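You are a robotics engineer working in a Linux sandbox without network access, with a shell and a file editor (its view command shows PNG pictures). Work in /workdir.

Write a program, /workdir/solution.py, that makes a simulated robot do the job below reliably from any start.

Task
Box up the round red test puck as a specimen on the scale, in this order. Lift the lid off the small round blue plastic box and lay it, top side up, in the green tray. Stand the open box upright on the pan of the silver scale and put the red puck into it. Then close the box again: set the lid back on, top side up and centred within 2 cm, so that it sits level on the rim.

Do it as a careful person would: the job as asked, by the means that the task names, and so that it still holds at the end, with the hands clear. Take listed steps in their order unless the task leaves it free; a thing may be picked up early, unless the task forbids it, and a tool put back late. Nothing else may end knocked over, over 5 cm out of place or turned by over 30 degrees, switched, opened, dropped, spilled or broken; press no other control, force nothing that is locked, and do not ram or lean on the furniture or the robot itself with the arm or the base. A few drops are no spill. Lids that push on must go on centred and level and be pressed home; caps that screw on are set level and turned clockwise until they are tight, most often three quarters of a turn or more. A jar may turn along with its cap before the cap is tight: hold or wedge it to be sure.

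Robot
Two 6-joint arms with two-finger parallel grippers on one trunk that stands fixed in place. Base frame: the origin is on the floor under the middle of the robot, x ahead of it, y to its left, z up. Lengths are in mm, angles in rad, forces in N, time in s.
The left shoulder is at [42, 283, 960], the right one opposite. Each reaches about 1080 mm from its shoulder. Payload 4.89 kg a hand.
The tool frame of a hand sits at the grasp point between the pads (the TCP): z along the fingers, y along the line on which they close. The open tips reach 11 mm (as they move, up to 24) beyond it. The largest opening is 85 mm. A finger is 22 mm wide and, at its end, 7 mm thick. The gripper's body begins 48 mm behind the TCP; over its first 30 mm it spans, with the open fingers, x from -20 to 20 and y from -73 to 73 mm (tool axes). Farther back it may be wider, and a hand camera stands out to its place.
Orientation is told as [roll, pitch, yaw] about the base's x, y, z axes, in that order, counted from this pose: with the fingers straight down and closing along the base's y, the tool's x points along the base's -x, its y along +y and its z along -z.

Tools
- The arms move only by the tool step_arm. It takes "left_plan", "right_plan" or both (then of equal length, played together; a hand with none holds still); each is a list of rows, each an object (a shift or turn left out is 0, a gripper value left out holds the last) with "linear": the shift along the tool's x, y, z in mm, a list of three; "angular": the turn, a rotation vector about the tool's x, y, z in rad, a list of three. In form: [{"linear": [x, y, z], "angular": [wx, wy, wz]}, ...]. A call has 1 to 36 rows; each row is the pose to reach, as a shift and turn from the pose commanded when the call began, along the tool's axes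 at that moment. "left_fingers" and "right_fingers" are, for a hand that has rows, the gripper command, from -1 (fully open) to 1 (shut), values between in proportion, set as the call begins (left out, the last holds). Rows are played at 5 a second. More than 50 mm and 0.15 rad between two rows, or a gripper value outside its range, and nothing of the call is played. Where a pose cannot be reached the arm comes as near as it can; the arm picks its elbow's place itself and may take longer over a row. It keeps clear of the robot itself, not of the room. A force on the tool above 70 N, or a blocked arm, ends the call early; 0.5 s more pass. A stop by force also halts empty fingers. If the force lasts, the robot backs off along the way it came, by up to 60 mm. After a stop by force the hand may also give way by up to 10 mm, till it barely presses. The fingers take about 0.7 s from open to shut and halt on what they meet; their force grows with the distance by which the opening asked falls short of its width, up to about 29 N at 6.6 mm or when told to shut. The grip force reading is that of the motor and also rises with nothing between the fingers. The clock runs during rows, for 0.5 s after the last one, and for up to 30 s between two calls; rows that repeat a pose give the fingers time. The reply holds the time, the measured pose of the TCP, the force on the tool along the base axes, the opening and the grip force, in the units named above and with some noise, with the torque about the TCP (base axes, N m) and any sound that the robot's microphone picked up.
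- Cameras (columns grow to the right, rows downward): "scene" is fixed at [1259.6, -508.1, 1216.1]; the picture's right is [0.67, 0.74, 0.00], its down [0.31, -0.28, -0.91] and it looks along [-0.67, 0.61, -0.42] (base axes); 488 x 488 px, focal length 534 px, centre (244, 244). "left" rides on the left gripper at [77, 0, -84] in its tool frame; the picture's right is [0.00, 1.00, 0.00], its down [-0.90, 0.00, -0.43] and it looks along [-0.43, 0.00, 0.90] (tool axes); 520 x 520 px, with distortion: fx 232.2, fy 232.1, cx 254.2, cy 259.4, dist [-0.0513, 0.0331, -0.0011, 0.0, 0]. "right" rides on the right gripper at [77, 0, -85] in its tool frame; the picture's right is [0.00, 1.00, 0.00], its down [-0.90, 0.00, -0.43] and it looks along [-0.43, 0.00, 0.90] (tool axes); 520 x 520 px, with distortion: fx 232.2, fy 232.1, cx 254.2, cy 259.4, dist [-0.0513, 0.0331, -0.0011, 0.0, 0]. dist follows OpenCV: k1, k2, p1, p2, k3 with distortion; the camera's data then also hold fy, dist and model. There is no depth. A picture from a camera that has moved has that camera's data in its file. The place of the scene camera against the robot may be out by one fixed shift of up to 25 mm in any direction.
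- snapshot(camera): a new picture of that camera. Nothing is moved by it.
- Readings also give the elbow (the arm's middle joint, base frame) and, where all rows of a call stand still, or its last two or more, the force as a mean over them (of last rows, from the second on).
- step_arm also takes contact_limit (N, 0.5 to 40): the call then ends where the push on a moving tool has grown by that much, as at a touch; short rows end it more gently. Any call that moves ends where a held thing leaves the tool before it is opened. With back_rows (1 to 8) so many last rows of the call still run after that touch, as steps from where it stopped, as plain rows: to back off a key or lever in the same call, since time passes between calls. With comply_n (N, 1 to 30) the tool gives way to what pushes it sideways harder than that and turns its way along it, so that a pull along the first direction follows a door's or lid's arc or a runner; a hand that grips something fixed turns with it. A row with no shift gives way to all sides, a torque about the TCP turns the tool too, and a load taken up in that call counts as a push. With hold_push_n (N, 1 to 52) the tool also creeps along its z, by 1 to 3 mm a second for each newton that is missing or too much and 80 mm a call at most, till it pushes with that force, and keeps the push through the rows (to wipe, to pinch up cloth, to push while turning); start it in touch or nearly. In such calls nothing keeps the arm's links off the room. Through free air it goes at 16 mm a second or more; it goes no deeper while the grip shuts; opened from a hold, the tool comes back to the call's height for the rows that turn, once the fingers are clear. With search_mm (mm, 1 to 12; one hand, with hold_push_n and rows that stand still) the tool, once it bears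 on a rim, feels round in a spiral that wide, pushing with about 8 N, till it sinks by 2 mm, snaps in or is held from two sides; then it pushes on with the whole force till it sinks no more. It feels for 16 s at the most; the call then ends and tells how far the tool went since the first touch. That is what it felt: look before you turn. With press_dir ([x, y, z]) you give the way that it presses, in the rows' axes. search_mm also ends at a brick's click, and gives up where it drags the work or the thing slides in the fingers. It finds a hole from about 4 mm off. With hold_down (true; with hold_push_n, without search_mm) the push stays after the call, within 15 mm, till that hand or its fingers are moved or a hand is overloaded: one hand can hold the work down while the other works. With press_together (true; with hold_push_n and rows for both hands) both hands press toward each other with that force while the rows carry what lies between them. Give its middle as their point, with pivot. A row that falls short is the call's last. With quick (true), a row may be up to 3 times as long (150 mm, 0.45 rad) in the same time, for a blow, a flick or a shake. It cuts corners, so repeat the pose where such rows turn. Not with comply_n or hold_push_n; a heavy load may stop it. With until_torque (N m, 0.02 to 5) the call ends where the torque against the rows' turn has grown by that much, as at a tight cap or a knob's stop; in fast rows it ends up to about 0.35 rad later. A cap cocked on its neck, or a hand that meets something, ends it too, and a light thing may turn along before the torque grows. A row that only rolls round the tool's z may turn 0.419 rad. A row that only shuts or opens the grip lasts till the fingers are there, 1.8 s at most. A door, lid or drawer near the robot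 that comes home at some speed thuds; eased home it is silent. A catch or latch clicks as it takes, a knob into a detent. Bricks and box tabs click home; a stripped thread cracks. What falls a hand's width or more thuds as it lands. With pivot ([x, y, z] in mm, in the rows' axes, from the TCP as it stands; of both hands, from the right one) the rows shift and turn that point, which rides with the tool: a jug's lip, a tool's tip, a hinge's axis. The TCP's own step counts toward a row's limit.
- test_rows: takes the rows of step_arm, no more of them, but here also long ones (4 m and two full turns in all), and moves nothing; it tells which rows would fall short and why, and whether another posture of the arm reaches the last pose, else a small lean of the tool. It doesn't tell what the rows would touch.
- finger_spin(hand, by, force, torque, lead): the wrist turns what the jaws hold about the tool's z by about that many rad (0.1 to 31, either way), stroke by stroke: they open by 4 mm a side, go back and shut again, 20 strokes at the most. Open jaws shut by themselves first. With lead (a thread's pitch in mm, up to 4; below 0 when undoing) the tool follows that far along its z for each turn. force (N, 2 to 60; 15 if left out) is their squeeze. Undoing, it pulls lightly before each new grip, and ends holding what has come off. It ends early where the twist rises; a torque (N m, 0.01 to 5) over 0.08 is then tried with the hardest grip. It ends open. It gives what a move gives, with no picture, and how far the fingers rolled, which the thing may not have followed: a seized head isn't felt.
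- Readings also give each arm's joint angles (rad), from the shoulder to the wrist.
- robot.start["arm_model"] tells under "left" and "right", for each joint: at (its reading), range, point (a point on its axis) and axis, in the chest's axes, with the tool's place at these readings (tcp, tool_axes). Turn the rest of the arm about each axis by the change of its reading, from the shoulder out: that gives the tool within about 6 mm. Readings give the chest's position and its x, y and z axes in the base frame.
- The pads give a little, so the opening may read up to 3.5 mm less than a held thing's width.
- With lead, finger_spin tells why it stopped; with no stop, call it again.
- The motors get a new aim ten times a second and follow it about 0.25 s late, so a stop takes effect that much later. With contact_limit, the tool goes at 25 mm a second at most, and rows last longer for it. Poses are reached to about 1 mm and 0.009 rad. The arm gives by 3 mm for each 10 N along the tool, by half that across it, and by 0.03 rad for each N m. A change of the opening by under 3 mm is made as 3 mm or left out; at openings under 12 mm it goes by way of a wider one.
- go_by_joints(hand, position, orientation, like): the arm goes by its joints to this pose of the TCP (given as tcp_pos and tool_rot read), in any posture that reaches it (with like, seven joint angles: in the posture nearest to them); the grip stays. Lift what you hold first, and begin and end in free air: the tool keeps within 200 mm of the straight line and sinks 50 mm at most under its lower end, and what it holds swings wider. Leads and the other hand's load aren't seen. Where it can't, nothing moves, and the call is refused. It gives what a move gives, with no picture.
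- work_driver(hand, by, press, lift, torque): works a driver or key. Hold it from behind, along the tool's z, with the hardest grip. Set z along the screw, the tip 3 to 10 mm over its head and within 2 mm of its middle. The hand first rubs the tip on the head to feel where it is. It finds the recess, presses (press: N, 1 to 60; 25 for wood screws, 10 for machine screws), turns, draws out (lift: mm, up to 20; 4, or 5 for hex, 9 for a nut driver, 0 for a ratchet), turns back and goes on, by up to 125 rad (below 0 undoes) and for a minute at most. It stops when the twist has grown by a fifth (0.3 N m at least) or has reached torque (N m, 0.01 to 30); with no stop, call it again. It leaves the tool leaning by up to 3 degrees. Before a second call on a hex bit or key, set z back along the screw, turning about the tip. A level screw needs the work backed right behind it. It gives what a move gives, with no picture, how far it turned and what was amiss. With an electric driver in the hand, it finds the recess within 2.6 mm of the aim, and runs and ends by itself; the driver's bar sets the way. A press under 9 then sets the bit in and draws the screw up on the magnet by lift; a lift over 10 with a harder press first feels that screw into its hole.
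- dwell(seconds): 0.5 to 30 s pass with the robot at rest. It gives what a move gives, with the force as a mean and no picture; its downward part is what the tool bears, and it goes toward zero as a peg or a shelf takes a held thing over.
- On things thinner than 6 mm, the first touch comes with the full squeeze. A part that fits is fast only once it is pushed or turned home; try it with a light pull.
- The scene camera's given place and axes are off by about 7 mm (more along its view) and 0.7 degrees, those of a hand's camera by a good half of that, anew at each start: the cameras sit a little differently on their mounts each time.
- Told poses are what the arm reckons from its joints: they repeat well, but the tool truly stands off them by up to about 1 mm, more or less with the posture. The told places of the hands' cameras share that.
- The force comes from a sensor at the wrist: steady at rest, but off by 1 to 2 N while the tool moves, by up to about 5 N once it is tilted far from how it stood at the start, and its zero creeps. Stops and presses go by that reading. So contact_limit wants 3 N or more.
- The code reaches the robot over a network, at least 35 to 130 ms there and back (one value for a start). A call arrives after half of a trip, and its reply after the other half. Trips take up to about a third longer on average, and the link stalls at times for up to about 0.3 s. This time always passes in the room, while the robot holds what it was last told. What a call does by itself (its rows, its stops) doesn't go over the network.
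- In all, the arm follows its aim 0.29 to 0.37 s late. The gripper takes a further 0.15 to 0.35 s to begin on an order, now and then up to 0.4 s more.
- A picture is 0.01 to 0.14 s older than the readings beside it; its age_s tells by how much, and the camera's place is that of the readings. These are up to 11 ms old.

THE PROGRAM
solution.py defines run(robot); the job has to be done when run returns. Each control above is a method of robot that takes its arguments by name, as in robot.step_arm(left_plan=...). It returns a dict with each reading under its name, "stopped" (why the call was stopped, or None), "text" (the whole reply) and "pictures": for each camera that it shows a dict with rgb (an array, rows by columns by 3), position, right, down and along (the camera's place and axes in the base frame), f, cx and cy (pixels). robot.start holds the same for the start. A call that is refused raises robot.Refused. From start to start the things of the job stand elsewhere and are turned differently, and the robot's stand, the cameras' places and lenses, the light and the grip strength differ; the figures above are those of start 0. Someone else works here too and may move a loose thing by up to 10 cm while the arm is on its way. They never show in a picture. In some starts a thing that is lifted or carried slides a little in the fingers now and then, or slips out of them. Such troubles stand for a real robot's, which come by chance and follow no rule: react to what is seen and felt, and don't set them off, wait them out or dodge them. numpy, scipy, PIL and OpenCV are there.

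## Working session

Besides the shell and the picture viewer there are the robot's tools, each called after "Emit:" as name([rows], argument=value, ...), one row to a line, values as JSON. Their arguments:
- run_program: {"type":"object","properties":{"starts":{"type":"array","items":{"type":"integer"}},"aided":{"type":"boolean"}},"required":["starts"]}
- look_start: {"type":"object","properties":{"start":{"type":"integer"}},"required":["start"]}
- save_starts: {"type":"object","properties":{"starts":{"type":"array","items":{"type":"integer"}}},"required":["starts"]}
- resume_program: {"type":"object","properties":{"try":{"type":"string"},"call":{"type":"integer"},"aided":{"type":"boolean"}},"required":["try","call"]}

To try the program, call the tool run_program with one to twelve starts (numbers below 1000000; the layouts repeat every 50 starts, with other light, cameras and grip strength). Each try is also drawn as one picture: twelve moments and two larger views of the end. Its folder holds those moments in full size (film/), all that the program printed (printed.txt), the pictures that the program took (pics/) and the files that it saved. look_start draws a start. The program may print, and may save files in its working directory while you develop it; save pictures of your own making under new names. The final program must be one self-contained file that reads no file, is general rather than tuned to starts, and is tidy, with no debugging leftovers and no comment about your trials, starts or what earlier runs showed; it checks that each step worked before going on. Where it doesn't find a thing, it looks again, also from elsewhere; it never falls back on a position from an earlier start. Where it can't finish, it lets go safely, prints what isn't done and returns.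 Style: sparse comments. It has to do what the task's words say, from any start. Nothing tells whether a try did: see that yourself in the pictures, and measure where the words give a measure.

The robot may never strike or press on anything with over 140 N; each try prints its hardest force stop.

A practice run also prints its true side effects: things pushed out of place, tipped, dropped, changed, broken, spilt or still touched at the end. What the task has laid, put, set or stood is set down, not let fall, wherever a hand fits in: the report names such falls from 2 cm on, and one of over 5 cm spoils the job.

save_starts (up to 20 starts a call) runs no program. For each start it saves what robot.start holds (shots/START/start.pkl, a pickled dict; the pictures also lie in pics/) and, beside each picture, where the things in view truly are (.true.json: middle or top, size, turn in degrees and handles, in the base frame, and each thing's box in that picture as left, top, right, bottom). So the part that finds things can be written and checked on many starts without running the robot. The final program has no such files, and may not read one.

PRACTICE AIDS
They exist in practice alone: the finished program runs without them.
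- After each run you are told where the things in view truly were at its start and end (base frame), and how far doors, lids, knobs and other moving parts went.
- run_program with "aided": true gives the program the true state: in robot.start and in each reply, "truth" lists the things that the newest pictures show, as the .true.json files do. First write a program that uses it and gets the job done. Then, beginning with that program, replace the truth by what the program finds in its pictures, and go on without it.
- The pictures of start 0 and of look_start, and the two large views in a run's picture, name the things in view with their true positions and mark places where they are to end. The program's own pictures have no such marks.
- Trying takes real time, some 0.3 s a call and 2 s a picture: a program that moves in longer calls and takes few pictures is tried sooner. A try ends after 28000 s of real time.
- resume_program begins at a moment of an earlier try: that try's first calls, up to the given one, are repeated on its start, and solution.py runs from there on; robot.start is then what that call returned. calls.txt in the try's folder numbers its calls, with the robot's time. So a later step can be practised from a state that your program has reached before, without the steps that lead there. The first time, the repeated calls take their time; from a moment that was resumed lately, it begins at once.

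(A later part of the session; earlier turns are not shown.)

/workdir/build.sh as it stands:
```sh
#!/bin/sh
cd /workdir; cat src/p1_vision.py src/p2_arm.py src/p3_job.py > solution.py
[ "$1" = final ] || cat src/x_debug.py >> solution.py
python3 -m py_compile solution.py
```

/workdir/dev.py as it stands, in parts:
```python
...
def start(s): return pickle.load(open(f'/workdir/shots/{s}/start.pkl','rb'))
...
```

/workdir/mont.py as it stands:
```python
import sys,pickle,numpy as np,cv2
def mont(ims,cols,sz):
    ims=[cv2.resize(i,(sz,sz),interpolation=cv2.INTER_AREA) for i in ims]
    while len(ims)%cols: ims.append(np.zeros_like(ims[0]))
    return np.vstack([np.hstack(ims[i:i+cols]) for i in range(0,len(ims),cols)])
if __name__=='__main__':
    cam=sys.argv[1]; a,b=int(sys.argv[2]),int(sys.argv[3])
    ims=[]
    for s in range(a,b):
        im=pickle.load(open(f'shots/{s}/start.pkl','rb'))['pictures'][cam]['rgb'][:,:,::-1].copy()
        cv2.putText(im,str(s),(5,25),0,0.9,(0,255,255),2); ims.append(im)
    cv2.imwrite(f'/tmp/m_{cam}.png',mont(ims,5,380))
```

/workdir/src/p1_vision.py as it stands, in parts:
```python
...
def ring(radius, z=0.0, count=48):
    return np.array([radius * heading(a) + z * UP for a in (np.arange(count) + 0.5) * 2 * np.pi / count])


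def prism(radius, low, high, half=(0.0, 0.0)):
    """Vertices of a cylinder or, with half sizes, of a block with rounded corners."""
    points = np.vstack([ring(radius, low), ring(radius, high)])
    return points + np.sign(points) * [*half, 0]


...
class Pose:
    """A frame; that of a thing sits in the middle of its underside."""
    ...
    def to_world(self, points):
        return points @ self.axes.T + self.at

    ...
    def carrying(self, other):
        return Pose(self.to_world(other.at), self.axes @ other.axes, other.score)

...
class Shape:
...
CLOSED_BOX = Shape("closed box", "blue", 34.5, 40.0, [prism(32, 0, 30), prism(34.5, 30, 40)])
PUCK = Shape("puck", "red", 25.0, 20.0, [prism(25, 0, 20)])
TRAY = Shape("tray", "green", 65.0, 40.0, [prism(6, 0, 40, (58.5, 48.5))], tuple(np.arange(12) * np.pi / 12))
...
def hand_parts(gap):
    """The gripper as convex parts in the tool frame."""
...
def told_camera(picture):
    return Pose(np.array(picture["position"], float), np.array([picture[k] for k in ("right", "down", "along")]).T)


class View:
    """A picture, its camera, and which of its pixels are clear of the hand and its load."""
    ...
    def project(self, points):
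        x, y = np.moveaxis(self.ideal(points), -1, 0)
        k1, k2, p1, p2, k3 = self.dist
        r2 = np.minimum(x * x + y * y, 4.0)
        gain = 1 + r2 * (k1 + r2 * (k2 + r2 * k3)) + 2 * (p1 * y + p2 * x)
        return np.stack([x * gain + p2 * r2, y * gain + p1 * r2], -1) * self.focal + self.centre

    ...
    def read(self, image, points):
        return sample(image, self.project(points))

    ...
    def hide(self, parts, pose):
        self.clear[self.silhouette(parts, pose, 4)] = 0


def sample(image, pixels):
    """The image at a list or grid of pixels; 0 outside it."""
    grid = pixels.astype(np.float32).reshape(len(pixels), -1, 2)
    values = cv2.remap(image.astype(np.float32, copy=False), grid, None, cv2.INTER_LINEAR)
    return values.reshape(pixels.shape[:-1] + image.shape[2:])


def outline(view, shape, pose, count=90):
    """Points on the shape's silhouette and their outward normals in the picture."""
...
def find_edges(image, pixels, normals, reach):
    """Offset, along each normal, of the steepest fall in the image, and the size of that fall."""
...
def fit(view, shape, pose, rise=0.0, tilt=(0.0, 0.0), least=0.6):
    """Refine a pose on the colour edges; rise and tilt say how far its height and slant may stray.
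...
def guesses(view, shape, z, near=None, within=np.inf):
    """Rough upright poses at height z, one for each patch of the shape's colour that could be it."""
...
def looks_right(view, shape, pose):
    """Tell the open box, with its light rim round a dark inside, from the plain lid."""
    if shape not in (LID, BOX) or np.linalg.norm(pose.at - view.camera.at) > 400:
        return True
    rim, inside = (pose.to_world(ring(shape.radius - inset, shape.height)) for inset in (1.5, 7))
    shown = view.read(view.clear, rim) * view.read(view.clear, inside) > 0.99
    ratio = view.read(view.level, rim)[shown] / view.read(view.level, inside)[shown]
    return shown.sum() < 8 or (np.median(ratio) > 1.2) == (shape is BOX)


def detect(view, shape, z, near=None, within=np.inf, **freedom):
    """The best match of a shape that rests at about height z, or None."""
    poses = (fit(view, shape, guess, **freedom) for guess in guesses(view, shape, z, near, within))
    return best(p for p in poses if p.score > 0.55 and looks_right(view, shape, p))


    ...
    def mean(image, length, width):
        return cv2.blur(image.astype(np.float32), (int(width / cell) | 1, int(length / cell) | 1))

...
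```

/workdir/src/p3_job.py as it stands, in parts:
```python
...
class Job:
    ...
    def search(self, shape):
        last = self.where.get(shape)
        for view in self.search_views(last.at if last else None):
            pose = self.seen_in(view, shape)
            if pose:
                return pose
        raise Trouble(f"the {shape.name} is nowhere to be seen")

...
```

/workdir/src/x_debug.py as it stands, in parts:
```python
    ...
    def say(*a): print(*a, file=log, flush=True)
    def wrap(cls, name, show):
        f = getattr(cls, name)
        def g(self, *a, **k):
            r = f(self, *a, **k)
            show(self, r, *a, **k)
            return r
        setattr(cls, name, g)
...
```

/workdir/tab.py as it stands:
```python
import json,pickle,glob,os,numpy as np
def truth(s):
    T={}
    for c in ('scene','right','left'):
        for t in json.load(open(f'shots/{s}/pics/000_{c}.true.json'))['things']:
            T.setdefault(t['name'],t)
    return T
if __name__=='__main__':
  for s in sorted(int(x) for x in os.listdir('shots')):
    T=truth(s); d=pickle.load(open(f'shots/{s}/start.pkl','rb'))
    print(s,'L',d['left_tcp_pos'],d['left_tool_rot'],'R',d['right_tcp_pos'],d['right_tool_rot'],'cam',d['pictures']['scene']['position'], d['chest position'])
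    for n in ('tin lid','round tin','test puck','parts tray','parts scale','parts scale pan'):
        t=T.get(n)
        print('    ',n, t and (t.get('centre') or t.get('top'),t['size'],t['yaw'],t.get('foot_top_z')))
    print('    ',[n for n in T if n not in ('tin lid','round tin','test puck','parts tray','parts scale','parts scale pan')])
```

```bash
cd /workdir && cat > lg.sh <<'E'
#!/bin/sh
# lg.sh DIR FROMPATTERN N : compact log
sed -e 's/ mount \[[^]]*\] [0-9.]*//' -e 's/; the commanded pose.*//' -e 's/stopped in row \([0-9]*\) ([a-z]* hand):/STOP \1/' -e "s/{'contact_limit': 4.5}/FEEL/" -e "s/{'[a-z]*_fingers': [-0-9.e]*}/FING/" -e 's/ err \[[^]]*\]//' -e 's/the force on the tool changed by as much as was asked/touch/' -e 's/  */ /g' runs/$1/log.txt | awk -v p="$2" -v n="${3:-1000}" 'f||index($0,p){f=1; if(c++<n) print}'
E
chmod +x lg.sh; ./lg.sh 006_start0 "transfer puck" 50; echo ======; ./lg.sh 006_start17 "transfer puck" 110
```

```text
>> transfer puck in the box
 route right twist 0.28 lean 0.21 on the table
 l t83.8 -> [ 460.2 420.3 1069.5] yaw 0.34 lean 0.00 gap 84.8 F [0.0, 0.2, 0.1] 
 r t87.8 -> [878.9 -82.5 948.4] yaw 0.24 lean -0.01 gap 85.1 F [-0.1, -0.2, 0.2] 
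 look 20 right 
 seen puck [964.1 -59.8 761.8] tilt 0.00 s 0.98
 route right twist 0.14 lean 0.28 on the table
>> pick right puck on the table 
 r t90.3 -> [961.3 -60.6 845.5] yaw 0.38 lean 0.28 gap 85.1 F [0.3, 0.4, 0.9] 
 look 21 right 
 seen puck [964.6 -58.8 761.8] tilt 0.00 s 1.00
 r t92.1 -> [961.3 -60.5 845.6] yaw 0.38 lean 0.28 gap 72.5 F [0.5, 0.6, 0.9] FING 
 r t93.7 -> [961.1 -60.6 831. ] yaw 0.38 lean 0.28 gap 72.0 F [-0.2, 0.3, 1.0] 
 r t96.5 -> [961.5 -60.2 787.3] yaw 0.38 lean 0.28 gap 72.0 F [-0.1, 0.1, 0.6] FEEL 
 look 22 right 
 fit pick puck [964.2 -58.3 761.8] tilt 0.00 s 0.67
 r t98.8 -> [961.5 -60.2 787.5] yaw 0.38 lean 0.28 gap 48.7 F [-0.1, 0.3, 0.9] FING 
 r t101.0 -> [961.3 -60.1 843.1] yaw 0.38 lean 0.28 gap 48.7 F [0.2, 0.3, -0.6] 
 look 23 right grip [ 3.6 -0.1 24.8] lean 0.220 s 0.78
>> set_aside right 
>> put right on the table
 r t106.3 -> [654.8 272.1 841. ] yaw 0.84 lean 0.22 gap 48.7 F [0.1, 0.2, -0.8] 
 look 24 right grip [ 3.7 0. 24.4] lean 0.219 s 0.90
 sight on the table [625. 237.8 759.8] tilt 0.00 s 0.00
 r t108.2 -> [623.7 236. 842.4] yaw 0.84 lean 0.22 gap 48.7 F [0.3, 0.1, -0.1] 
 look 25 right grip [ 3.6 -0. 24.6] lean 0.216 s 0.89
 r t109.6 -> [624.3 236.6 842.7] yaw 0.84 lean 0.22 gap 48.7 F [0.2, 0.7, -0.2] 
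 r t112.8 -> [623.5 236. 789.2] yaw 0.85 lean 0.21 gap 48.7 F [0.3, -0.3, 1.6] FEEL 
 r t114.3 -> [623.7 236.2 788.9] yaw 0.85 lean 0.22 gap 48.7 F [0.2, -0.4, 1.0] FEEL STOP 4 touch
!! put the puck didn't come down on the table as it should
!! set_aside the puck didn't come down on the table as it should
!! transfer the puck didn't come down on the table as it should
>> recover
 r t117.3 -> [623.3 236. 844.2] yaw 0.85 lean 0.21 gap 48.7 F [0.4, 0.2, -1.2] 
>> set_aside right 
>> put right on the table
 r t119.2 -> [660.4 259.4 843.2] yaw 0.56 lean 0.22 gap 48.7 F [-0.3, 0.3, 0.1] 
 look 26 right grip [ 3.4 -0.1 24.7] lean 0.204 s 0.90
 sight on the table None
 r t121.6 -> [623. 235.7 950.6] yaw 0.71 lean 0.00 gap 48.7 F [-0.1, -0.5, -1.4] 
 look 27 right grip [ 3.6 0. 24.4] lean 0.216 s 0.88
 sight on the table [603.3 236. 759.8] tilt 0.00 s 0.00
 r t124.2 -> [635.8 264.5 842. ] yaw 0.72 lean 0.22 gap 48.7 F [-0.3, 0.3, -0.3] 
 look 28 right grip [ 3.6 0. 24.5] lean 0.213 s 0.90
 sight on the table [603.3 216. 759.8] tilt 0.00 s 0.00
 r t126.2 -> [602.6 215.7 842.7] yaw 0.72 lean 0.22 gap 48.7 F [0.6, 0.3, -0.5] 
 look 29 right grip [ 3.4 -0. 24.7] lean 0.209 s 0.91
 r t127.6 -> [602.8 214.1 842.1] yaw 0.73 lean 0.20 gap 48.7 F [0.5, 0.0, 0.0] 
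 r t130.8 -> [601.2 215.4 789.1] yaw 0.73 lean 0.22 gap 48.7 F [-0.4, 0.1, -0.2] FEEL 
 r t132.3 -> [601.8 215.1 789. ] yaw 0.72 lean 0.21 gap 48.7 F [-0.1, -1.2, 1.4] FEEL STOP 4 touch
======
>> transfer puck in the box
 route left twist 0.00 lean 0.21 in the box
 r t83.6 -> [ 459.7 -419.3 1072.7] yaw -0.34 lean 0.01 gap 84.7 F [0.6, 0.2, 0.0] 
 l t88.1 -> [ 618.2 -236.1 949. ] yaw -0.71 lean -0.00 gap 85.3 F [-0.7, 0.0, -0.2] 
 look 20 left 
 seen puck [ 616. -234. 760.8] tilt 0.00 s 0.77
 route left twist -0.14 lean 0.21 in the box
>> pick left puck in the box 
 l t90.5 -> [ 612.7 -231.2 854.3] yaw -0.85 lean 0.20 gap 85.3 F [-0.1, 0.5, 0.2] 
 look 21 left 
 seen puck [ 616. -234.3 760.8] tilt 0.00 s 0.98
 l t91.9 -> [ 612.7 -231.2 854.4] yaw -0.85 lean 0.20 gap 72.4 F [-0.3, 0.4, -0.1] FING 
 l t93.3 -> [ 614.1 -231.2 832.2] yaw -0.86 lean 0.21 gap 72.4 F [-0.3, 0.5, 0.0] 
 l t95.8 -> [ 613.7 -231.6 795. ] yaw -0.85 lean 0.21 gap 72.4 F [-0.8, 0.2, -0.3] FEEL 
 look 22 left 
 fit pick puck [ 615.7 -233.6 760.8] tilt 0.00 s 0.69
 l t98.1 -> [ 613.6 -231.7 795.2] yaw -0.85 lean 0.21 gap 47.9 F [-0.9, -0.3, -0.1] FING 
 l t100.2 -> [ 613.5 -231.8 853.3] yaw -0.85 lean 0.21 gap 47.9 F [-0.2, 0.7, -1.5] 
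 look 23 left grip [ 4.2 -0.1 33.1] lean 0.135 s 0.89
>> put left in the box
!! put this grip doesn't get the puck in the box
!! transfer this grip doesn't get the puck in the box
>> recover
>> set_aside left 
>> put left on the table
 l t103.8 -> [ 574.2 -257.4 852.5] yaw -1.56 lean 0.13 gap 47.9 F [-0.9, 0.4, -0.7] 
 look 24 left grip [ 3.8 -0. 33.7] lean 0.134 s 0.90
 sight on the table [ 573.5 -211.8 760.8] tilt 0.00 s 0.00
 l t105.4 -> [ 573.4 -210.3 851.9] yaw -1.56 lean 0.14 gap 47.9 F [-1.0, 0.4, -0.6] 
 look 25 left grip [ 3.7 -0.1 33.8] lean 0.135 s 0.90
 l t106.6 -> [ 573.2 -211.8 852.7] yaw -1.56 lean 0.14 gap 47.9 F [-1.0, 0.2, -0.7] 
 l t109.7 -> [ 573.5 -210.1 799.3] yaw -1.56 lean 0.13 gap 47.9 F [-0.9, -0.1, 0.1] FEEL 
 l t111.3 -> [ 573.5 -210.4 797.4] yaw -1.57 lean 0.13 gap 47.9 F [-0.3, 0.3, 0.9] FEEL STOP 5 touch
 l t113.0 -> [ 573.5 -210.4 797.4] yaw -1.57 lean 0.13 gap 72.1 F [-0.6, 0.6, 0.3] FING 
 l t114.9 -> [ 573.3 -210.2 842.2] yaw -1.57 lean 0.13 gap 72.1 F [-1.0, 0.8, -0.6] 
 l t116.2 -> [ 573.3 -210.3 842.3] yaw -1.57 lean 0.13 gap 85.3 F [-0.8, 0.5, -0.1] FING 
>> transfer puck in the box
 route left twist -0.56 lean 0.21 in the box
 l t119.5 -> [ 573.1 -211.5 950.9] yaw -0.72 lean 0.01 gap 85.3 F [-0.6, 0.5, 0.0] 
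 look 26 left 
 seen puck [ 574.2 -213.3 760.8] tilt 0.00 s 0.73
 route left twist -0.28 lean 0.21 in the box
>> pick left puck in the box 
 l t122.0 -> [ 571.8 -209.5 853.7] yaw -1.01 lean 0.21 gap 85.3 F [-0.6, 0.6, -0.4] 
 look 27 left 
 seen puck [ 573.8 -213.4 760.8] tilt 0.00 s 0.99
 l t123.1 -> [ 571.8 -209.6 853.8] yaw -1.01 lean 0.21 gap 72.1 F [-0.5, 0.2, -0.6] FING 
 l t124.6 -> [ 572. -209.9 832.6] yaw -1.01 lean 0.21 gap 72.1 F [-0.7, 0.7, 0.0] 
 l t127.1 -> [ 571.8 -210.4 795.5] yaw -1.01 lean 0.21 gap 72.1 F [-0.8, -0.1, -0.3] FEEL 
 look 28 left 
 fit pick puck [ 574.2 -213.3 760.8] tilt 0.00 s 0.67
 l t129.3 -> [ 571.8 -210.3 795.7] yaw -1.00 lean 0.21 gap 47.9 F [-0.5, 0.4, -0.3] FING 
 l t131.4 -> [ 571.8 -210.3 853.4] yaw -1.00 lean 0.21 gap 47.9 F [-0.8, 0.3, -1.5] 
 look 29 left grip [ 3.6 -0.2 33.7] lean 0.149 s 0.90
>> put left in the box
 l t136.2 -> [922.2 37.9 859.3] yaw -0.41 lean 0.15 gap 47.9 F [-0.1, 0.3, -1.2] 
 look 30 left grip [ 4.4 -0.2 33.1] lean 0.137 s 0.88
 fit sight box [927.8 41.1 778.8] tilt 0.00 s 0.75
 sight in the box [927.8 41.1 778.8] tilt 0.00 s 0.75
 l t137.8 -> [928.2 40.9 858.6] yaw -0.41 lean 0.14 gap 47.9 F [-0.3, 0.4, -0.8] 
 look 31 left grip [ 4.4 -0.3 33. ] lean 0.141 s 0.92
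 fit line_up box [928. 41. 778.8] tilt 0.00 s 0.80
 l t139.1 -> [927.6 41.6 858.4] yaw -0.41 lean 0.14 gap 47.9 F [-0.4, 0.3, -0.4] 
 l t140.9 -> [927.9 41.5 835.3] yaw -0.41 lean 0.14 gap 47.9 F [-0.5, 0.8, -0.4] FEEL 
 l t143.0 -> [928. 41.3 830.3] yaw -0.41 lean 0.14 gap 47.9 F [0.3, 0.0, 0.9] FEEL STOP 7 touch
 l t144.7 -> [927.9 41.3 830.3] yaw -0.41 lean 0.14 gap 72.1 F [-0.3, 0.7, -0.4] FING 
 l t146.6 -> [918.8 43.9 874.6] yaw -0.41 lean 0.14 gap 72.1 F [-0.5, 0.7, -0.5] 
 l t147.9 -> [918.9 43.9 874.8] yaw -0.41 lean 0.14 gap 85.3 F [-0.5, 0.6, -0.3] FING 
>> check left puck in the box
 l t149.6 -> [864.4 58.4 950.9] yaw -0.27 lean 0.00 gap 85.3 F [-0.4, 0.3, 0.2] 
 look 32 left 
 seen box None
>> search box
 l t152.2 -> [ 831.7 68.2 1050.8] yaw 0.53 lean 0.00 gap 85.3 F [-0.6, 0.3, 0.8] 
 look 33 left 
 seen box [616.8 204.4 778.8] tilt 0.00 s 0.57
 l t154.8 -> [616.1 203.5 950.8] yaw -0.14 lean -0.01 gap 85.3 F [-0.3, 0.4, 0.5] 
 look 34 left 
 seen box None
>> search box
 l t157.6 -> [ 616.1 204.1 1051. ] yaw 0.66 lean 0.01 gap 85.3 F [-0.5, 0.3, 0.3] 
 look 35 left 
 seen box [929.2 41.7 778.8] tilt 0.00 s 0.76
 l t161.6 -> [866.8 58.4 950.3] yaw -0.97 lean 0.00 gap 84.7 F [-1.4, 0.9, 0.5] 
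 look 36 left 
 seen box None
>> search box
 l t165.3 -> [ 832.1 68.7 1051.8] yaw 0.53 lean 0.00 gap 85.3 F [-0.5, 0.7, 0.5] 
 look 37 left 
 seen box [616.1 204.5 778.8] tilt 0.00 s 0.57
 l t168.0 -> [616.2 204.1 950.6] yaw 0.56 lean 0.00 gap 85.3 F [-0.6, 0.4, 0.5] 
 look 38 left 
 seen box None
>> search box
 l t169.9 -> [ 616.1 204.1 1050.7] yaw 0.66 lean 0.00 gap 85.3 F [-0.8, 0.3, 0.5] 
 look 39 left 
 seen box [929.1 42.1 778.8] tilt 0.00 s 0.66
!! check no good view of the box
!! transfer no good view of the box
>> recover
>> transfer puck in the box
 route left twist 0.14 lean 0.21 in the box
 l t172.8 -> [864.3 56.6 950.7] yaw -0.28 lean -0.00 gap 85.3 F [-0.9, 0.3, 0.7] 
 look 40 left 
 seen puck [934.2 40.1 772.5] tilt 0.39 s 0.84
 route left twist -0.07 lean 0.23 on the table
>> pick left puck on the table 
 l t174.7 -> [936.6 40.3 857.2] yaw -0.34 lean 0.23 gap 85.3 F [-0.2, 0.8, -1.1] 
 look 41 left 
 seen puck [934.8 38.5 775.1] tilt 0.30 s 0.73
```

```bash
cd /workdir && cat m2.py && ls runs/006_start0/pics/*.png | xargs -n1 basename | tr '\n' ' '; echo; cat dev.py; cat shots/0/pics/*scene*.true.json | head -60
```

```text
import sys,cv2,numpy as np
from mont import mont
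d=sys.argv[1]; cols=int(sys.argv[2]); sz=int(sys.argv[3])
ims=[]
for n in sys.argv[4:]:
    im=cv2.imread(f'{d}/{n}' if n.endswith('png') else f'{d}/{n}.png'); cv2.putText(im,n,(5,20),0,0.6,(0,255,255),1); ims.append(im)
cv2.imwrite('/tmp/a.png',mont(ims,cols,sz))
000_left.png 000_right.png 000_scene.png 004_left.png 006_left.png 009_left.png 011_left.png 013_left.png 017_left.png 021_left.png 023_left.png 025_left.png 037_left.png 040_left.png 042_left.png 045_left.png 048_left.png 052_left.png 055_left.png 064_left.png 068_right.png 070_right.png 075_right.png 079_right.png 082_right.png 084_right.png 093_right.png 095_right.png 097_right.png 100_right.png 114_left.png 117_left.png 121_left.png 125_left.png 127_left.png 129_left.png 139_left.png 141_left.png 143_left.png 148_left.png 151_left.png 154_left.png 156_left.png 164_left.png 
import numpy as np, cv2, pickle, json
from scipy.spatial.transform import Rotation as Rot
from tab import truth
from mont import mont
R0=np.diag([-1.,1,-1])
def start(s): return pickle.load(open(f'/workdir/shots/{s}/start.pkl','rb'))
def proj(pic,P):
    A=np.array([pic['right'],pic['down'],pic['along']]); q=(np.atleast_2d(P)-pic['position'])@A.T
    K=np.array([[pic['f'],0,pic['cx']],[0,pic.get('fy',pic['f']),pic['cy']],[0,0,1.]])
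    return cv2.projectPoints(q,np.zeros(3),np.zeros(3),K,np.array(pic.get('dist',np.zeros(5)),float))[0][:,0]
{"time_s": 0.0, "things": [{"name": "tin lid", "centre": [792.0, -57.0, 795.0], "size": [69.0, 69.0, 10.0], "yaw": -45.0, "tilt": 0, "foot_top_z": [790.0, 800.0], "box": [225, 302, 275, 335]}, {"name": "parts tray", "centre": [602.0, 13.0, 780.0], "size": [130.0, 110.0, 40.0], "yaw": -14.0, "tilt": 0, "foot_top_z": [760.0, 800.0], "box": [161, 236, 249, 299]}, {"name": "round tin", "centre": [792.0, -57.0, 775.0], "size": [64.0, 64.0, 30.0], "yaw": -45.0, "tilt": 0, "foot_top_z": [760.0, 790.0], "box": [227, 327, 273, 352]}, {"name": "parts scale pan", "top": [822.0, 236.0, 778.0], "size": [146.0, 140.0], "yaw": -42.0}, {"name": "test puck", "centre": [964.0, -58.0, 772.0], "size": [50.0, 50.0, 24.0], "yaw": -147.0, "tilt": 0, "foot_top_z": [760.0, 784.0], "box": [327, 372, 372, 415]}, {"name": "parts scale tare button", "centre": [793.0, 122.0, 779.0], "handles": [[793.0, 122.0, 781.0]], "moves": "slides", "axis": [0.0, 0.0, -1.0], "now": -0.0, "shut_open": [0.0, 2.0], "box": [327, 282, 338, 288]}, {"name": "parts scale", "centre": [810.0, 223.0, 769.0], "size": [170.0, 220.0, 18.0], "yaw": -42.0, "tilt": 0, "foot_top_z": [760.0, 778.0], "box": [309, 248, 458, 299]}, {"name": "phone", "centre": [672.0, 389.0, 764.0], "size": [72.0, 148.0, 8.0], "yaw": -33.0, "tilt": 0, "foot_top_z": [760.0, 768.0], "box": [330, 217, 408, 238]}, {"name": "pad cord", "centre": [922.0, 423.0, 762.0], "corners": [[988.0, 464.0, 762.0], [841.0, 502.0, 764.0], [869.0, 369.0, 762.0], [1030.0, 385.0, 764.0]], "top_z": 764.0, "box": [450, 236, 488, 274]}]}
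```

```bash
cd /workdir && python3 - <<'E'
import cv2,numpy as np
from mont import mont
ims=[]
for n,c in (('006_start0/pics/070_right',(254,290)),('006_start0/pics/075_right',(254,330)),('006_start0/pics/079_right',(254,330)),('006_start0/pics/121_left',(254,330)),('006_start0/pics/125_left',(254,330)),('006_start0/pics/129_left',(254,330))):
    im=cv2.imread(f'runs/{n}.png'); x,y=c
    ims.append(cv2.resize(im[y-110:y+110,x-110:x+110],(520,520),interpolation=cv2.INTER_CUBIC))
cv2.imwrite('/tmp/a.png',mont(ims,3,500))
E
```

```text
(no output)
```

View /tmp/a.png

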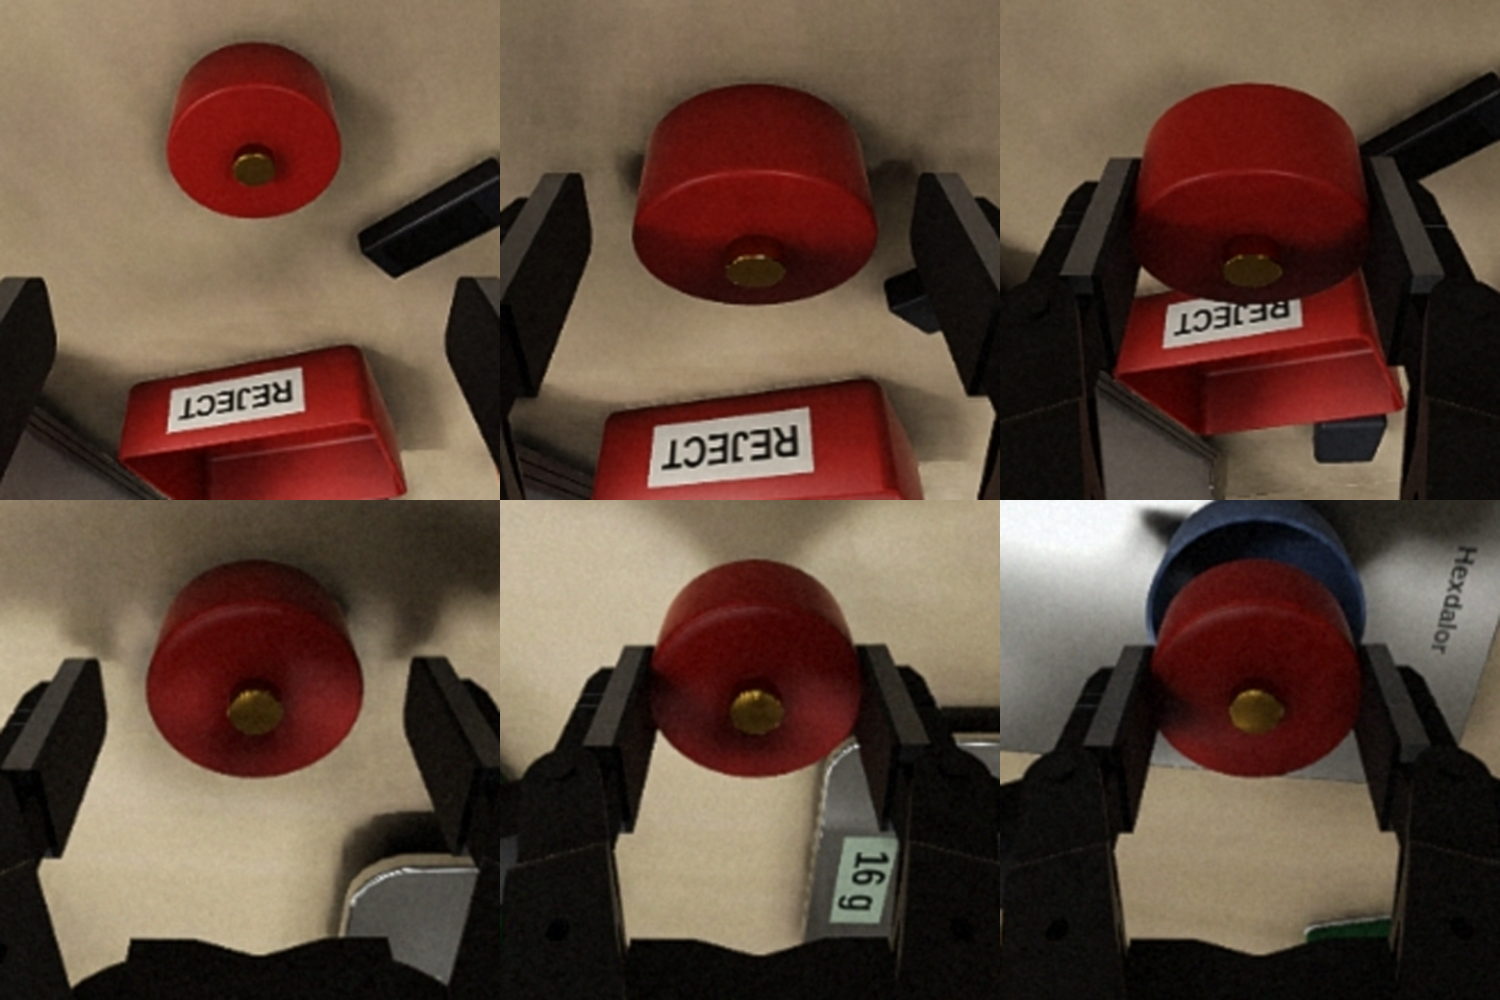

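```bash
cd /workdir && cat runs/006_start0/pics/075_right.json && echo && cat > off.py <<'E'
"""offline helpers: views of a try's pictures with the calibrated mount"""
import json, glob, os, re, numpy as np, cv2, importlib.util
def load():
    src=''.join(open(f'/workdir/src/{n}.py').read() for n in ('p1_vision','p2_arm','p3_job'))
    import types,sys
    m=types.ModuleType('sol'); sys.modules['sol']=m; exec(compile(src,'sol','exec'),m.__dict__); return m
S=load()
def pic(run,name):
    j=json.load(open(f'/workdir/runs/{run}/pics/{name}.json'))
    j['rgb']=cv2.imread(f'/workdir/runs/{run}/pics/{name}.png')[:,:,::-1].copy()
    return j
def looks(run):
    """list of dict(name, side, mount, stance, gap, grip) for each look in the log"""
    names=['000_left','000_right']+[os.path.basename(f)[:-4] for f in sorted(glob.glob(f'/workdir/runs/{run}/pics/*.png')) if not os.path.basename(f).startswith('000') and 'scene' not in f]
    out=[]; last={}
    for line in open(f'/workdir/runs/{run}/log.txt'):
        m=re.match(r'\s+([lr]) t([\d.]+) -> \[(.*?)\] yaw (\S+) lean (\S+).* gap (\S+)',line)
        if m: last[m[1]]=float(m[6])
        m=re.match(r'\s+look (\d+) (\w+) mount \[(.*?)\] (\S+)(.*)',line)
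        if m:
            g=re.search(r'grip \[(.*?)\] lean (\S+)',m[5])
            out.append(dict(n=int(m[1]),name=names[int(m[1])-1],side=m[2],mount=np.array(m[3].split(),float),gap=last.get(m[2][0],85.),grip=g and (np.array(g[1].split(),float),float(g[2]))))
    return out
def told_mount(run,side):
    s=int(re.search(r'start(\d+)',run)[1])
    t=open(f'/workdir/runs/{run}/calls.txt').read()
    return None
def view(run,n,hide=True):
    L=looks(run)[n-1]; p=pic(run,L['name']); cam=S.told_camera(p)
    p0=pic(run,'000_'+L['side']); c0=S.told_camera(p0)
    R0=np.diag([-1.,1,-1]); A=R0.T@c0.axes
    told=np.array(TOLD(run,L['side'],c0))
    tool=S.Pose(cam.at-cam.axes@A.T@told, cam.axes@A.T)
    mount=S.Pose(L['mount'],A)
    v=S.View(p,tool.carrying(mount))
    if hide: v.hide(S.hand_parts(L['gap']),tool)
    return v,tool,mount,p,L
def TOLD(run,side,c0):
    import pickle
    s=int(re.search(r'start(\d+)',run)[1])
    f=f'/workdir/shots/{s}/start.pkl'
    if os.path.exists(f):
        st=pickle.load(open(f,'rb')); return np.diag([-1.,1,-1])@(c0.at-np.array(st[side+'_tcp_pos']))
    for line in open(f'/workdir/runs/{run}/log.txt'):
        m=re.match(r'told '+side+r' \[(.*?)\]',line)
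        if m: return np.array(m[1].split(),float)
def draw(v,shape,pose,im=None,col=(0,255,255),k=2):
    if im is None: im=cv2.resize(v.rgb[:,:,::-1].clip(0,255).astype(np.uint8),None,fx=k,fy=k,interpolation=cv2.INTER_CUBIC)
    pts,_=S.outline(v,shape,pose)
    for q in v.project(pts): cv2.circle(im,tuple(((q+0.5)*k-0.5).round().astype(int).tolist()),1,col,-1)
    return im
E
cat > t8.py <<'E'
from off import *
np.set_printoptions(precision=2,suppress=True)
def resid(v,shape,pose):
    pts,nm=S.outline(v,shape,pose); px=v.project(pts)
    off,f=S.find_edges(v.tints[shape.colour],px,nm,3)
    ok=(S.sample(v.clear,px)>.99)&(f>3)
    return np.sqrt(np.mean(np.minimum((off[ok]+.25)**2,4)))
for run,ns,tz in (('006_start0',(21,22),759.8),('006_start17',(21,22,27,28),760.8),('005_start1',(31,32),759.7)):
  for n in ns:
    v,tool,mount,p,L=view(run,n)
    row=[]
    for h in (20,21,22,23):
      for bev in (0,1.5):
        pr=S.prism(25,0,h) if not bev else np.vstack([S.prism(25,bev,h-bev),S.prism(25-.3*bev,.3*bev,h-.3*bev),S.prism(25-bev,0,h)])
        sh=S.Shape('puck','red',25,h,[pr])
        q=S.detect(v,sh,tz,tool.at,100)
        row.append('%d/%.1f %s'%(h,bev,'--' if q is None else '%.2f'%resid(v,sh,q)))
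    print(run,n,' | '.join(row), q and q.at)
E
python3 t8.py
```

```text
{"position": [871.6, -97.2, 848.0], "right": [-0.3751, 0.927, 0.0043], "down": [0.6969, 0.279, 0.6607], "along": [0.6113, 0.2509, -0.7506], "f": 232.2, "cx": 254.2, "cy": 259.4, "fy": 232.1, "dist": [-0.0513, 0.0331, -0.0011, 0.0, 0], "model": "radial", "age_s": 0.027}
006_start0 21 20/0.0 1.22 | 20/1.5 1.29 | 21/0.0 0.74 | 21/1.5 1.27 | 22/0.0 0.33 | 22/1.5 1.08 | 23/0.0 0.27 | 23/1.5 0.55 [964.63 -58.24 759.8 ]
006_start0 22 20/0.0 1.19 | 20/1.5 0.95 | 21/0.0 1.32 | 21/1.5 1.07 | 22/0.0 1.20 | 22/1.5 1.28 | 23/0.0 0.55 | 23/1.5 1.22 [965.   -57.83 759.8 ]
006_start17 21 20/0.0 0.50 | 20/1.5 1.20 | 21/0.0 0.35 | 21/1.5 0.77 | 22/0.0 0.51 | 22/1.5 0.49 | 23/0.0 0.81 | 23/1.5 0.39 [ 614.77 -233.58  760.8 ]
006_start17 22 20/0.0 1.18 | 20/1.5 1.23 | 21/0.0 0.88 | 21/1.5 1.22 | 22/0.0 0.66 | 22/1.5 1.00 | 23/0.0 1.06 | 23/1.5 0.62 [ 614.84 -233.41  760.8 ]
006_start17 27 20/0.0 0.48 | 20/1.5 1.16 | 21/0.0 0.31 | 21/1.5 0.70 | 22/0.0 0.49 | 22/1.5 0.47 | 23/0.0 0.86 | 23/1.5 0.38 [ 572.92 -212.84  760.8 ]
006_start17 28 20/0.0 1.23 | 20/1.5 1.31 | 21/0.0 0.79 | 21/1.5 1.27 | 22/0.0 0.80 | 22/1.5 0.90 | 23/0.0 1.25 | 23/1.5 0.70 [ 573.3  -212.84  760.8 ]
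005_start1 31 20/0.0 0.59 | 20/1.5 1.24 | 21/0.0 0.36 | 21/1.5 0.89 | 22/0.0 0.34 | 22/1.5 0.59 | 23/0.0 0.57 | 23/1.5 0.39 [ 795.32 -162.2   759.7 ]
005_start1 32 20/0.0 1.19 | 20/1.5 1.28 | 21/0.0 0.79 | 21/1.5 1.25 | 22/0.0 0.27 | 22/1.5 1.09 | 23/0.0 0.60 | 23/1.5 0.43 [ 795.13 -161.67  759.7 ]
```

```bash
cd /workdir && ./lg.sh 006_start16 "transfer puck" 90 | grep -v FING; echo =====;  ./lg.sh 006_start2 "transfer puck" 50 | grep -v FING
```

```text
>> transfer puck in the box
 route right twist -0.14 lean 0.49 on the table
 l t81.4 -> [ 458.8 418.4 1069.9] yaw 0.34 lean 0.00 gap 85.3 F [0.1, -0.2, -0.5] 
 r t85.5 -> [ 983. -146.7 950.8] yaw 0.15 lean 0.30 gap 85.3 F [0.6, -0.2, -0.6] 
 look 20 right 
 seen puck [1030.6 -143.5 762.5] tilt 0.00 s 0.93
 route right twist 0.00 lean 0.49 on the table
>> pick right puck on the table 
 r t87.8 -> [1024.8 -144.1 846.6] yaw 0.15 lean 0.49 gap 85.3 F [-0.1, -0.3, -1.7] 
 look 21 right 
 seen puck [1030.6 -144.4 762.5] tilt 0.00 s 0.93
 r t90.7 -> [1024.7 -145.2 831.9] yaw 0.15 lean 0.49 gap 72.0 F [0.9, 0.8, -1.0] 
 r t93.4 -> [1024.2 -145.2 788.7] yaw 0.14 lean 0.49 gap 72.0 F [0.4, 1.1, -1.7] FEEL 
 look 22 right 
 fit pick puck [1029.3 -144.9 762.5] tilt 0.00 s 0.62
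 r t97.7 -> [1024.3 -145.4 844.6] yaw 0.14 lean 0.49 gap 48.7 F [0.0, 0.5, -2.5] 
 look 23 right grip [ 6.5 -0.1 26.1] lean 0.410 s 0.71
>> set_aside right 
>> put right on the table
 r t102.5 -> [686.1 77.6 844.3] yaw 0.37 lean 0.41 gap 48.7 F [-0.3, 0.0, -1.7] 
 look 24 right grip [ 6.6 0.1 26. ] lean 0.407 s 0.70
 sight on the table None
 r t104.8 -> [647.1 62. 950.4] yaw 0.51 lean 0.00 gap 48.7 F [-0.1, 0.4, -0.9] 
 look 25 right grip [ 6.4 0.1 25.9] lean 0.409 s 0.87
 sight on the table [647.8 42.4 760.5] tilt 0.00 s 0.00
 r t107.2 -> [676.6 70.5 845.4] yaw 0.77 lean 0.40 gap 48.7 F [0.0, 0.4, -0.9] 
 look 26 right grip [ 6.9 -0. 25.3] lean 0.415 s 0.80
 sight on the table [647.8 42.4 760.5] tilt 0.00 s 0.00
 r t108.8 -> [645.1 40.2 843.8] yaw 0.76 lean 0.42 gap 48.7 F [-0.3, 1.0, -1.5] 
 look 27 right grip [ 6.6 0. 25.5] lean 0.407 s 0.83
 r t110.0 -> [644.5 40. 844.6] yaw 0.77 lean 0.41 gap 48.7 F [-0.3, 1.1, -1.5] 
 r t113.1 -> [645.5 39.8 791.3] yaw 0.77 lean 0.41 gap 48.7 F [0.4, 0.7, -0.2] FEEL 
 r t114.3 -> [645.5 39.8 791.1] yaw 0.76 lean 0.42 gap 48.7 F [0.5, 0.6, -0.2] FEEL STOP 3 touch
!! put the puck didn't come down on the table as it should
!! set_aside the puck didn't come down on the table as it should
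!! transfer the puck didn't come down on the table as it should
>> recover
 r t117.1 -> [644.8 39.6 845.4] yaw 0.76 lean 0.41 gap 48.7 F [0.6, -0.3, -1.7] 
>> set_aside right 
>> put right on the table
 r t118.7 -> [677.7 63.5 844.5] yaw 0.63 lean 0.41 gap 48.7 F [-0.7, 0.2, -2.1] 
 look 28 right grip [ 6.8 0. 25.5] lean 0.413 s 0.69
 sight on the table [644.8 39.6 760.5] tilt 0.00 s 0.00
 r t120.4 -> [642.1 37.4 844.7] yaw 0.63 lean 0.41 gap 48.7 F [0.4, 0.2, -1.3] 
 look 29 right grip [ 6.4 0. 25.9] lean 0.406 s 0.79
 r t121.6 -> [641.3 37.4 844.6] yaw 0.62 lean 0.41 gap 48.7 F [0.1, 0.6, -1.7] 
 r t124.7 -> [641.2 37.3 791.7] yaw 0.63 lean 0.40 gap 48.7 F [0.4, 0.3, -1.5] FEEL 
 r t126.0 -> [641.5 37.4 791. ] yaw 0.63 lean 0.41 gap 48.7 F [0.3, 0.5, -0.3] FEEL STOP 4 touch
!! put the puck didn't come down on the table as it should
!! set_aside the puck didn't come down on the table as it should
 r t127.1 -> [641.1 37. 790.3] yaw 0.63 lean 0.41 gap 48.7 F [-0.1, 0.4, -1.7] FEEL STOP 3 touch
 r t130.5 -> [640.7 36.6 835.9] yaw 0.63 lean 0.41 gap 72.0 F [0.3, 0.5, -1.7] 
>> transfer puck in the box
 route right twist 0.00 lean 0.21 in the box
 r t134.1 -> [644.2 39.2 950.9] yaw 0.49 lean -0.00 gap 84.8 F [-0.2, 0.8, -0.4] 
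 look 30 right 
 seen puck [645.1 41.3 762.5] tilt 0.00 s 0.93
 route right twist 0.00 lean 0.21 in the box
>> pick right puck in the box 
 r t136.5 -> [642.5 39.7 854.4] yaw 0.49 lean 0.21 gap 84.8 F [0.0, 0.4, -0.1] 
 look 31 right 
 seen puck [644.9 40.4 762.5] tilt 0.00 s 0.93
 r t139.4 -> [642.1 38.9 832.2] yaw 0.49 lean 0.21 gap 72.0 F [0.4, 0.6, -0.7] 
 r t141.7 -> [641.6 38.5 797.6] yaw 0.49 lean 0.21 gap 72.0 F [-0.1, 0.0, -0.4] FEEL 
 look 32 right 
 fit pick puck [645.8 40.7 762.5] tilt 0.00 s 0.72
 r t146.0 -> [641.3 38.4 854. ] yaw 0.49 lean 0.21 gap 48.1 F [-0.2, 0.6, -1.5] 
 look 33 right grip [ 3.4 0.1 34.8] lean 0.133 s 0.84
>> put right in the box
!! put this grip doesn't get the puck in the box
!! transfer this grip doesn't get the puck in the box
>> recover
>> set_aside right 
>> put right on the table
 r t148.8 -> [676.7 64.1 853.3] yaw 0.63 lean 0.14 gap 48.1 F [0.2, 0.2, -0.9] 
 look 34 right grip [ 3.3 0.2 34.9] lean 0.123 s 0.87
 sight on the table [641.4 18.4 760.5] tilt 0.00 s 0.00
 r t150.7 -> [640.9 17.7 853.2] yaw 0.62 lean 0.12 gap 48.1 F [0.4, 0.5, -1.0] 
 look 35 right grip [ 3.2 0.1 35.1] lean 0.127 s 0.86
 r t151.9 -> [640.2 17.6 854.6] yaw 0.62 lean 0.13 gap 48.1 F [0.4, 1.2, -2.1] 
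 r t155.0 -> [640.4 17.6 799.5] yaw 0.62 lean 0.13 gap 48.1 F [0.3, 0.9, 0.2] FEEL 
 r t156.3 -> [640.8 17.8 799.1] yaw 0.62 lean 0.13 gap 48.1 F [0.3, 0.9, 1.3] FEEL STOP 4 touch
 r t159.5 -> [640.8 17.7 844. ] yaw 0.62 lean 0.13 gap 72.0 F [0.4, 0.7, -0.2] 
=====
>> transfer puck in the box
 route left twist -0.00 lean 0.00 in the box
 l t87.1 -> [ 620.3 -169.1 948. ] yaw -0.64 lean 0.00 gap 85.2 F [0.6, 0.1, 0.4] 
 look 23 left 
 seen puck [ 622.8 -166.1 761.3] tilt 0.00 s 0.81
 route left twist 0.00 lean 0.00 in the box
>> pick left puck in the box 
 l t89.0 -> [ 623.4 -165.9 852.9] yaw -0.64 lean 0.00 gap 85.2 F [-0.2, 0.1, 0.5] 
 look 24 left 
 seen puck [ 624. -166.1 761.3] tilt 0.00 s 0.78
 l t91.9 -> [ 623.5 -166.2 831.2] yaw -0.64 lean 0.00 gap 72.4 F [-0.2, 0.0, 0.8] 
 l t94.4 -> [ 623.8 -166.6 794.4] yaw -0.64 lean 0.00 gap 72.4 F [-0.2, -0.3, 0.7] FEEL 
 look 25 left 
 fit pick puck [ 623.7 -165.7 761.3] tilt 0.00 s 0.58
 l t98.2 -> [ 624. -166.2 845.7] yaw -0.64 lean 0.00 gap 37.2 F [0.1, -0.1, -0.2] STOP 6 the held thing left the tool
!! pick the puck slipped out of the fingers
!! transfer the puck slipped out of the fingers
>> recover
>> transfer puck in the box
 route left twist -0.84 lean 0.00 in the box
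 l t103.0 -> [ 623.9 -166.3 949.8] yaw -0.64 lean 0.00 gap 85.2 F [0.0, -0.1, -0.3] 
 look 26 left 
 seen puck [ 620. -171.9 759.3] tilt 0.00 s 0.87
 route left twist -0.00 lean 0.00 in the box
>> pick left puck in the box 
 l t104.8 -> [ 619.7 -171.7 850. ] yaw -0.65 lean -0.00 gap 85.2 F [0.2, -0.1, 0.1] 
 look 27 left 
 seen puck [ 619.4 -170.6 764.1] tilt 0.00 s 0.94
 l t107.7 -> [ 619.4 -170.9 831. ] yaw -0.65 lean -0.00 gap 72.0 F [0.2, 0.0, 0.4] 
 l t110.0 -> [ 619.4 -170.2 797.2] yaw -0.65 lean -0.01 gap 72.0 F [0.2, -0.3, 0.6] FEEL 
 look 28 left 
 fit pick puck [ 619.7 -170.1 764.1] tilt 0.00 s 0.94
 l t114.3 -> [ 619.1 -170.3 850.7] yaw -0.65 lean -0.01 gap 47.6 F [0.1, -0.2, -1.2] 
 look 29 left grip [-1.1 -0.1 33.7] lean -0.079 s 0.77
>> put left in the box
 l t118.5 -> [793.1 154.7 856.5] yaw -0.18 lean -0.08 gap 47.6 F [-0.7, -0.1, -0.5] 
 look 30 left grip [-1.3 -0.3 34. ] lean -0.075 s 0.83
 fit sight box [747.3 163.5 777.3] tilt 0.00 s 0.85
 sight in the box [747.3 163.5 777.3] tilt 0.00 s 0.85
 l t120.1 -> [748.7 163.5 857. ] yaw -0.17 lean -0.08 gap 47.6 F [0.1, -0.1, -0.8] 
 look 31 left grip [-0.8 -0.2 33.4] lean -0.068 s 0.87
 fit line_up box [747.6 163.4 777.3] tilt 0.00 s 0.94
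 l t121.2 -> [748.5 163.3 856.7] yaw -0.18 lean -0.07 gap 47.6 F [0.6, 0.3, -0.6] 
 l t123.1 -> [749.1 163.4 833.4] yaw -0.17 lean -0.07 gap 47.6 F [0.1, -0.1, -0.2] FEEL 
 l t124.8 -> [748.4 163.9 830.2] yaw -0.17 lean -0.07 gap 47.6 F [-0.3, 0.0, 1.7] FEEL STOP 6 touch
```

```bash
cd /workdir && python3 - <<'E'
p='src/p1_vision.py'; s=open(p).read()
s=s.replace('PUCK = Shape("puck", "red", 25.0, 20.0, [prism(25, 0, 20)])','PUCK = Shape("puck", "red", 25.0, 22.0, [prism(25, 0, 22)])')
s=s.replace("""    ratio = view.read(view.level, rim)[shown] / view.read(view.level, inside)[shown]
""","""    blue = view.rgb[..., 2] + 10
    ratio = view.read(blue, rim)[shown] / view.read(blue, inside)[shown]
""")
open(p,'w').write(s)
p='src/x_debug.py'; s=open(p).read()
s=s.replace("    n = [0]\n","    n = [0]\n    wrap(Arm, '__init__', lambda a, r, *x: say('told', a.side, a.told_mount.at.round(2)))\n")
open(p,'w').write(s)
E
cat > t9.py <<'E'
from off import *
np.set_printoptions(precision=2,suppress=True)
import sys
ims=[]
for run,n,at in (('006_start17',32,(928,41,778.8)),('006_start17',36,(928,41,778.8)),('006_start17',33,(928,41,778.8)),('005_start1',36,(717,200,777.7)),('005_start1',29,(717,200,777.7)),('005_start1',24,(686,-92,759.7))):
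    v,tool,mount,p,L=view(run,n)
    at=np.array(at,float)
    g=list(S.guesses(v,S.BOX,at[2],at,230))
    q=S.fit(v,S.BOX,S.Pose(at))
    rim, inside = (q.to_world(S.ring(32 - inset, 30)) for inset in (1.5, 7))
    blue=v.rgb[...,2]+10
    print(run,n,[(x.at,round(x.score,2)) for x in g],q.at,q.score,np.median(v.read(blue,rim)/v.read(blue,inside)))
    im=draw(v,S.BOX,q,k=4); x,y=(v.project(q.at+[0,0,15])*4).astype(int)
    ims.append(im[max(y-200,0):y+200,max(x-200,0):x+200])
from mont import mont
cv2.imwrite('/tmp/a.png',mont(ims,3,400))
E
python3 t9.py
```

```text
006_start17 32 [] [928.18  41.34 778.8 ] 0.7666666666666667 2.926996
006_start17 36 [] [928.4   40.12 778.8 ] 0.5444444444444444 2.5427485
006_start17 33 [] [928.44  40.17 778.8 ] 0.5 2.5523698
005_start1 36 [(array([719.52, 201.69, 777.7 ]), np.float32(1.03))] [717.26 197.56 777.7 ] 0.9444444444444444 3.06289
005_start1 29 [(array([712.73, 197.91, 777.7 ]), np.float32(1.5))] [715.52 197.59 777.7 ] 1.0 1.5606694
005_start1 24 [(array([683.18, -94.57, 759.7 ]), np.float32(1.5))] [684.98 -94.2  759.7 ] 0.9888888888888889 1.4949725
```

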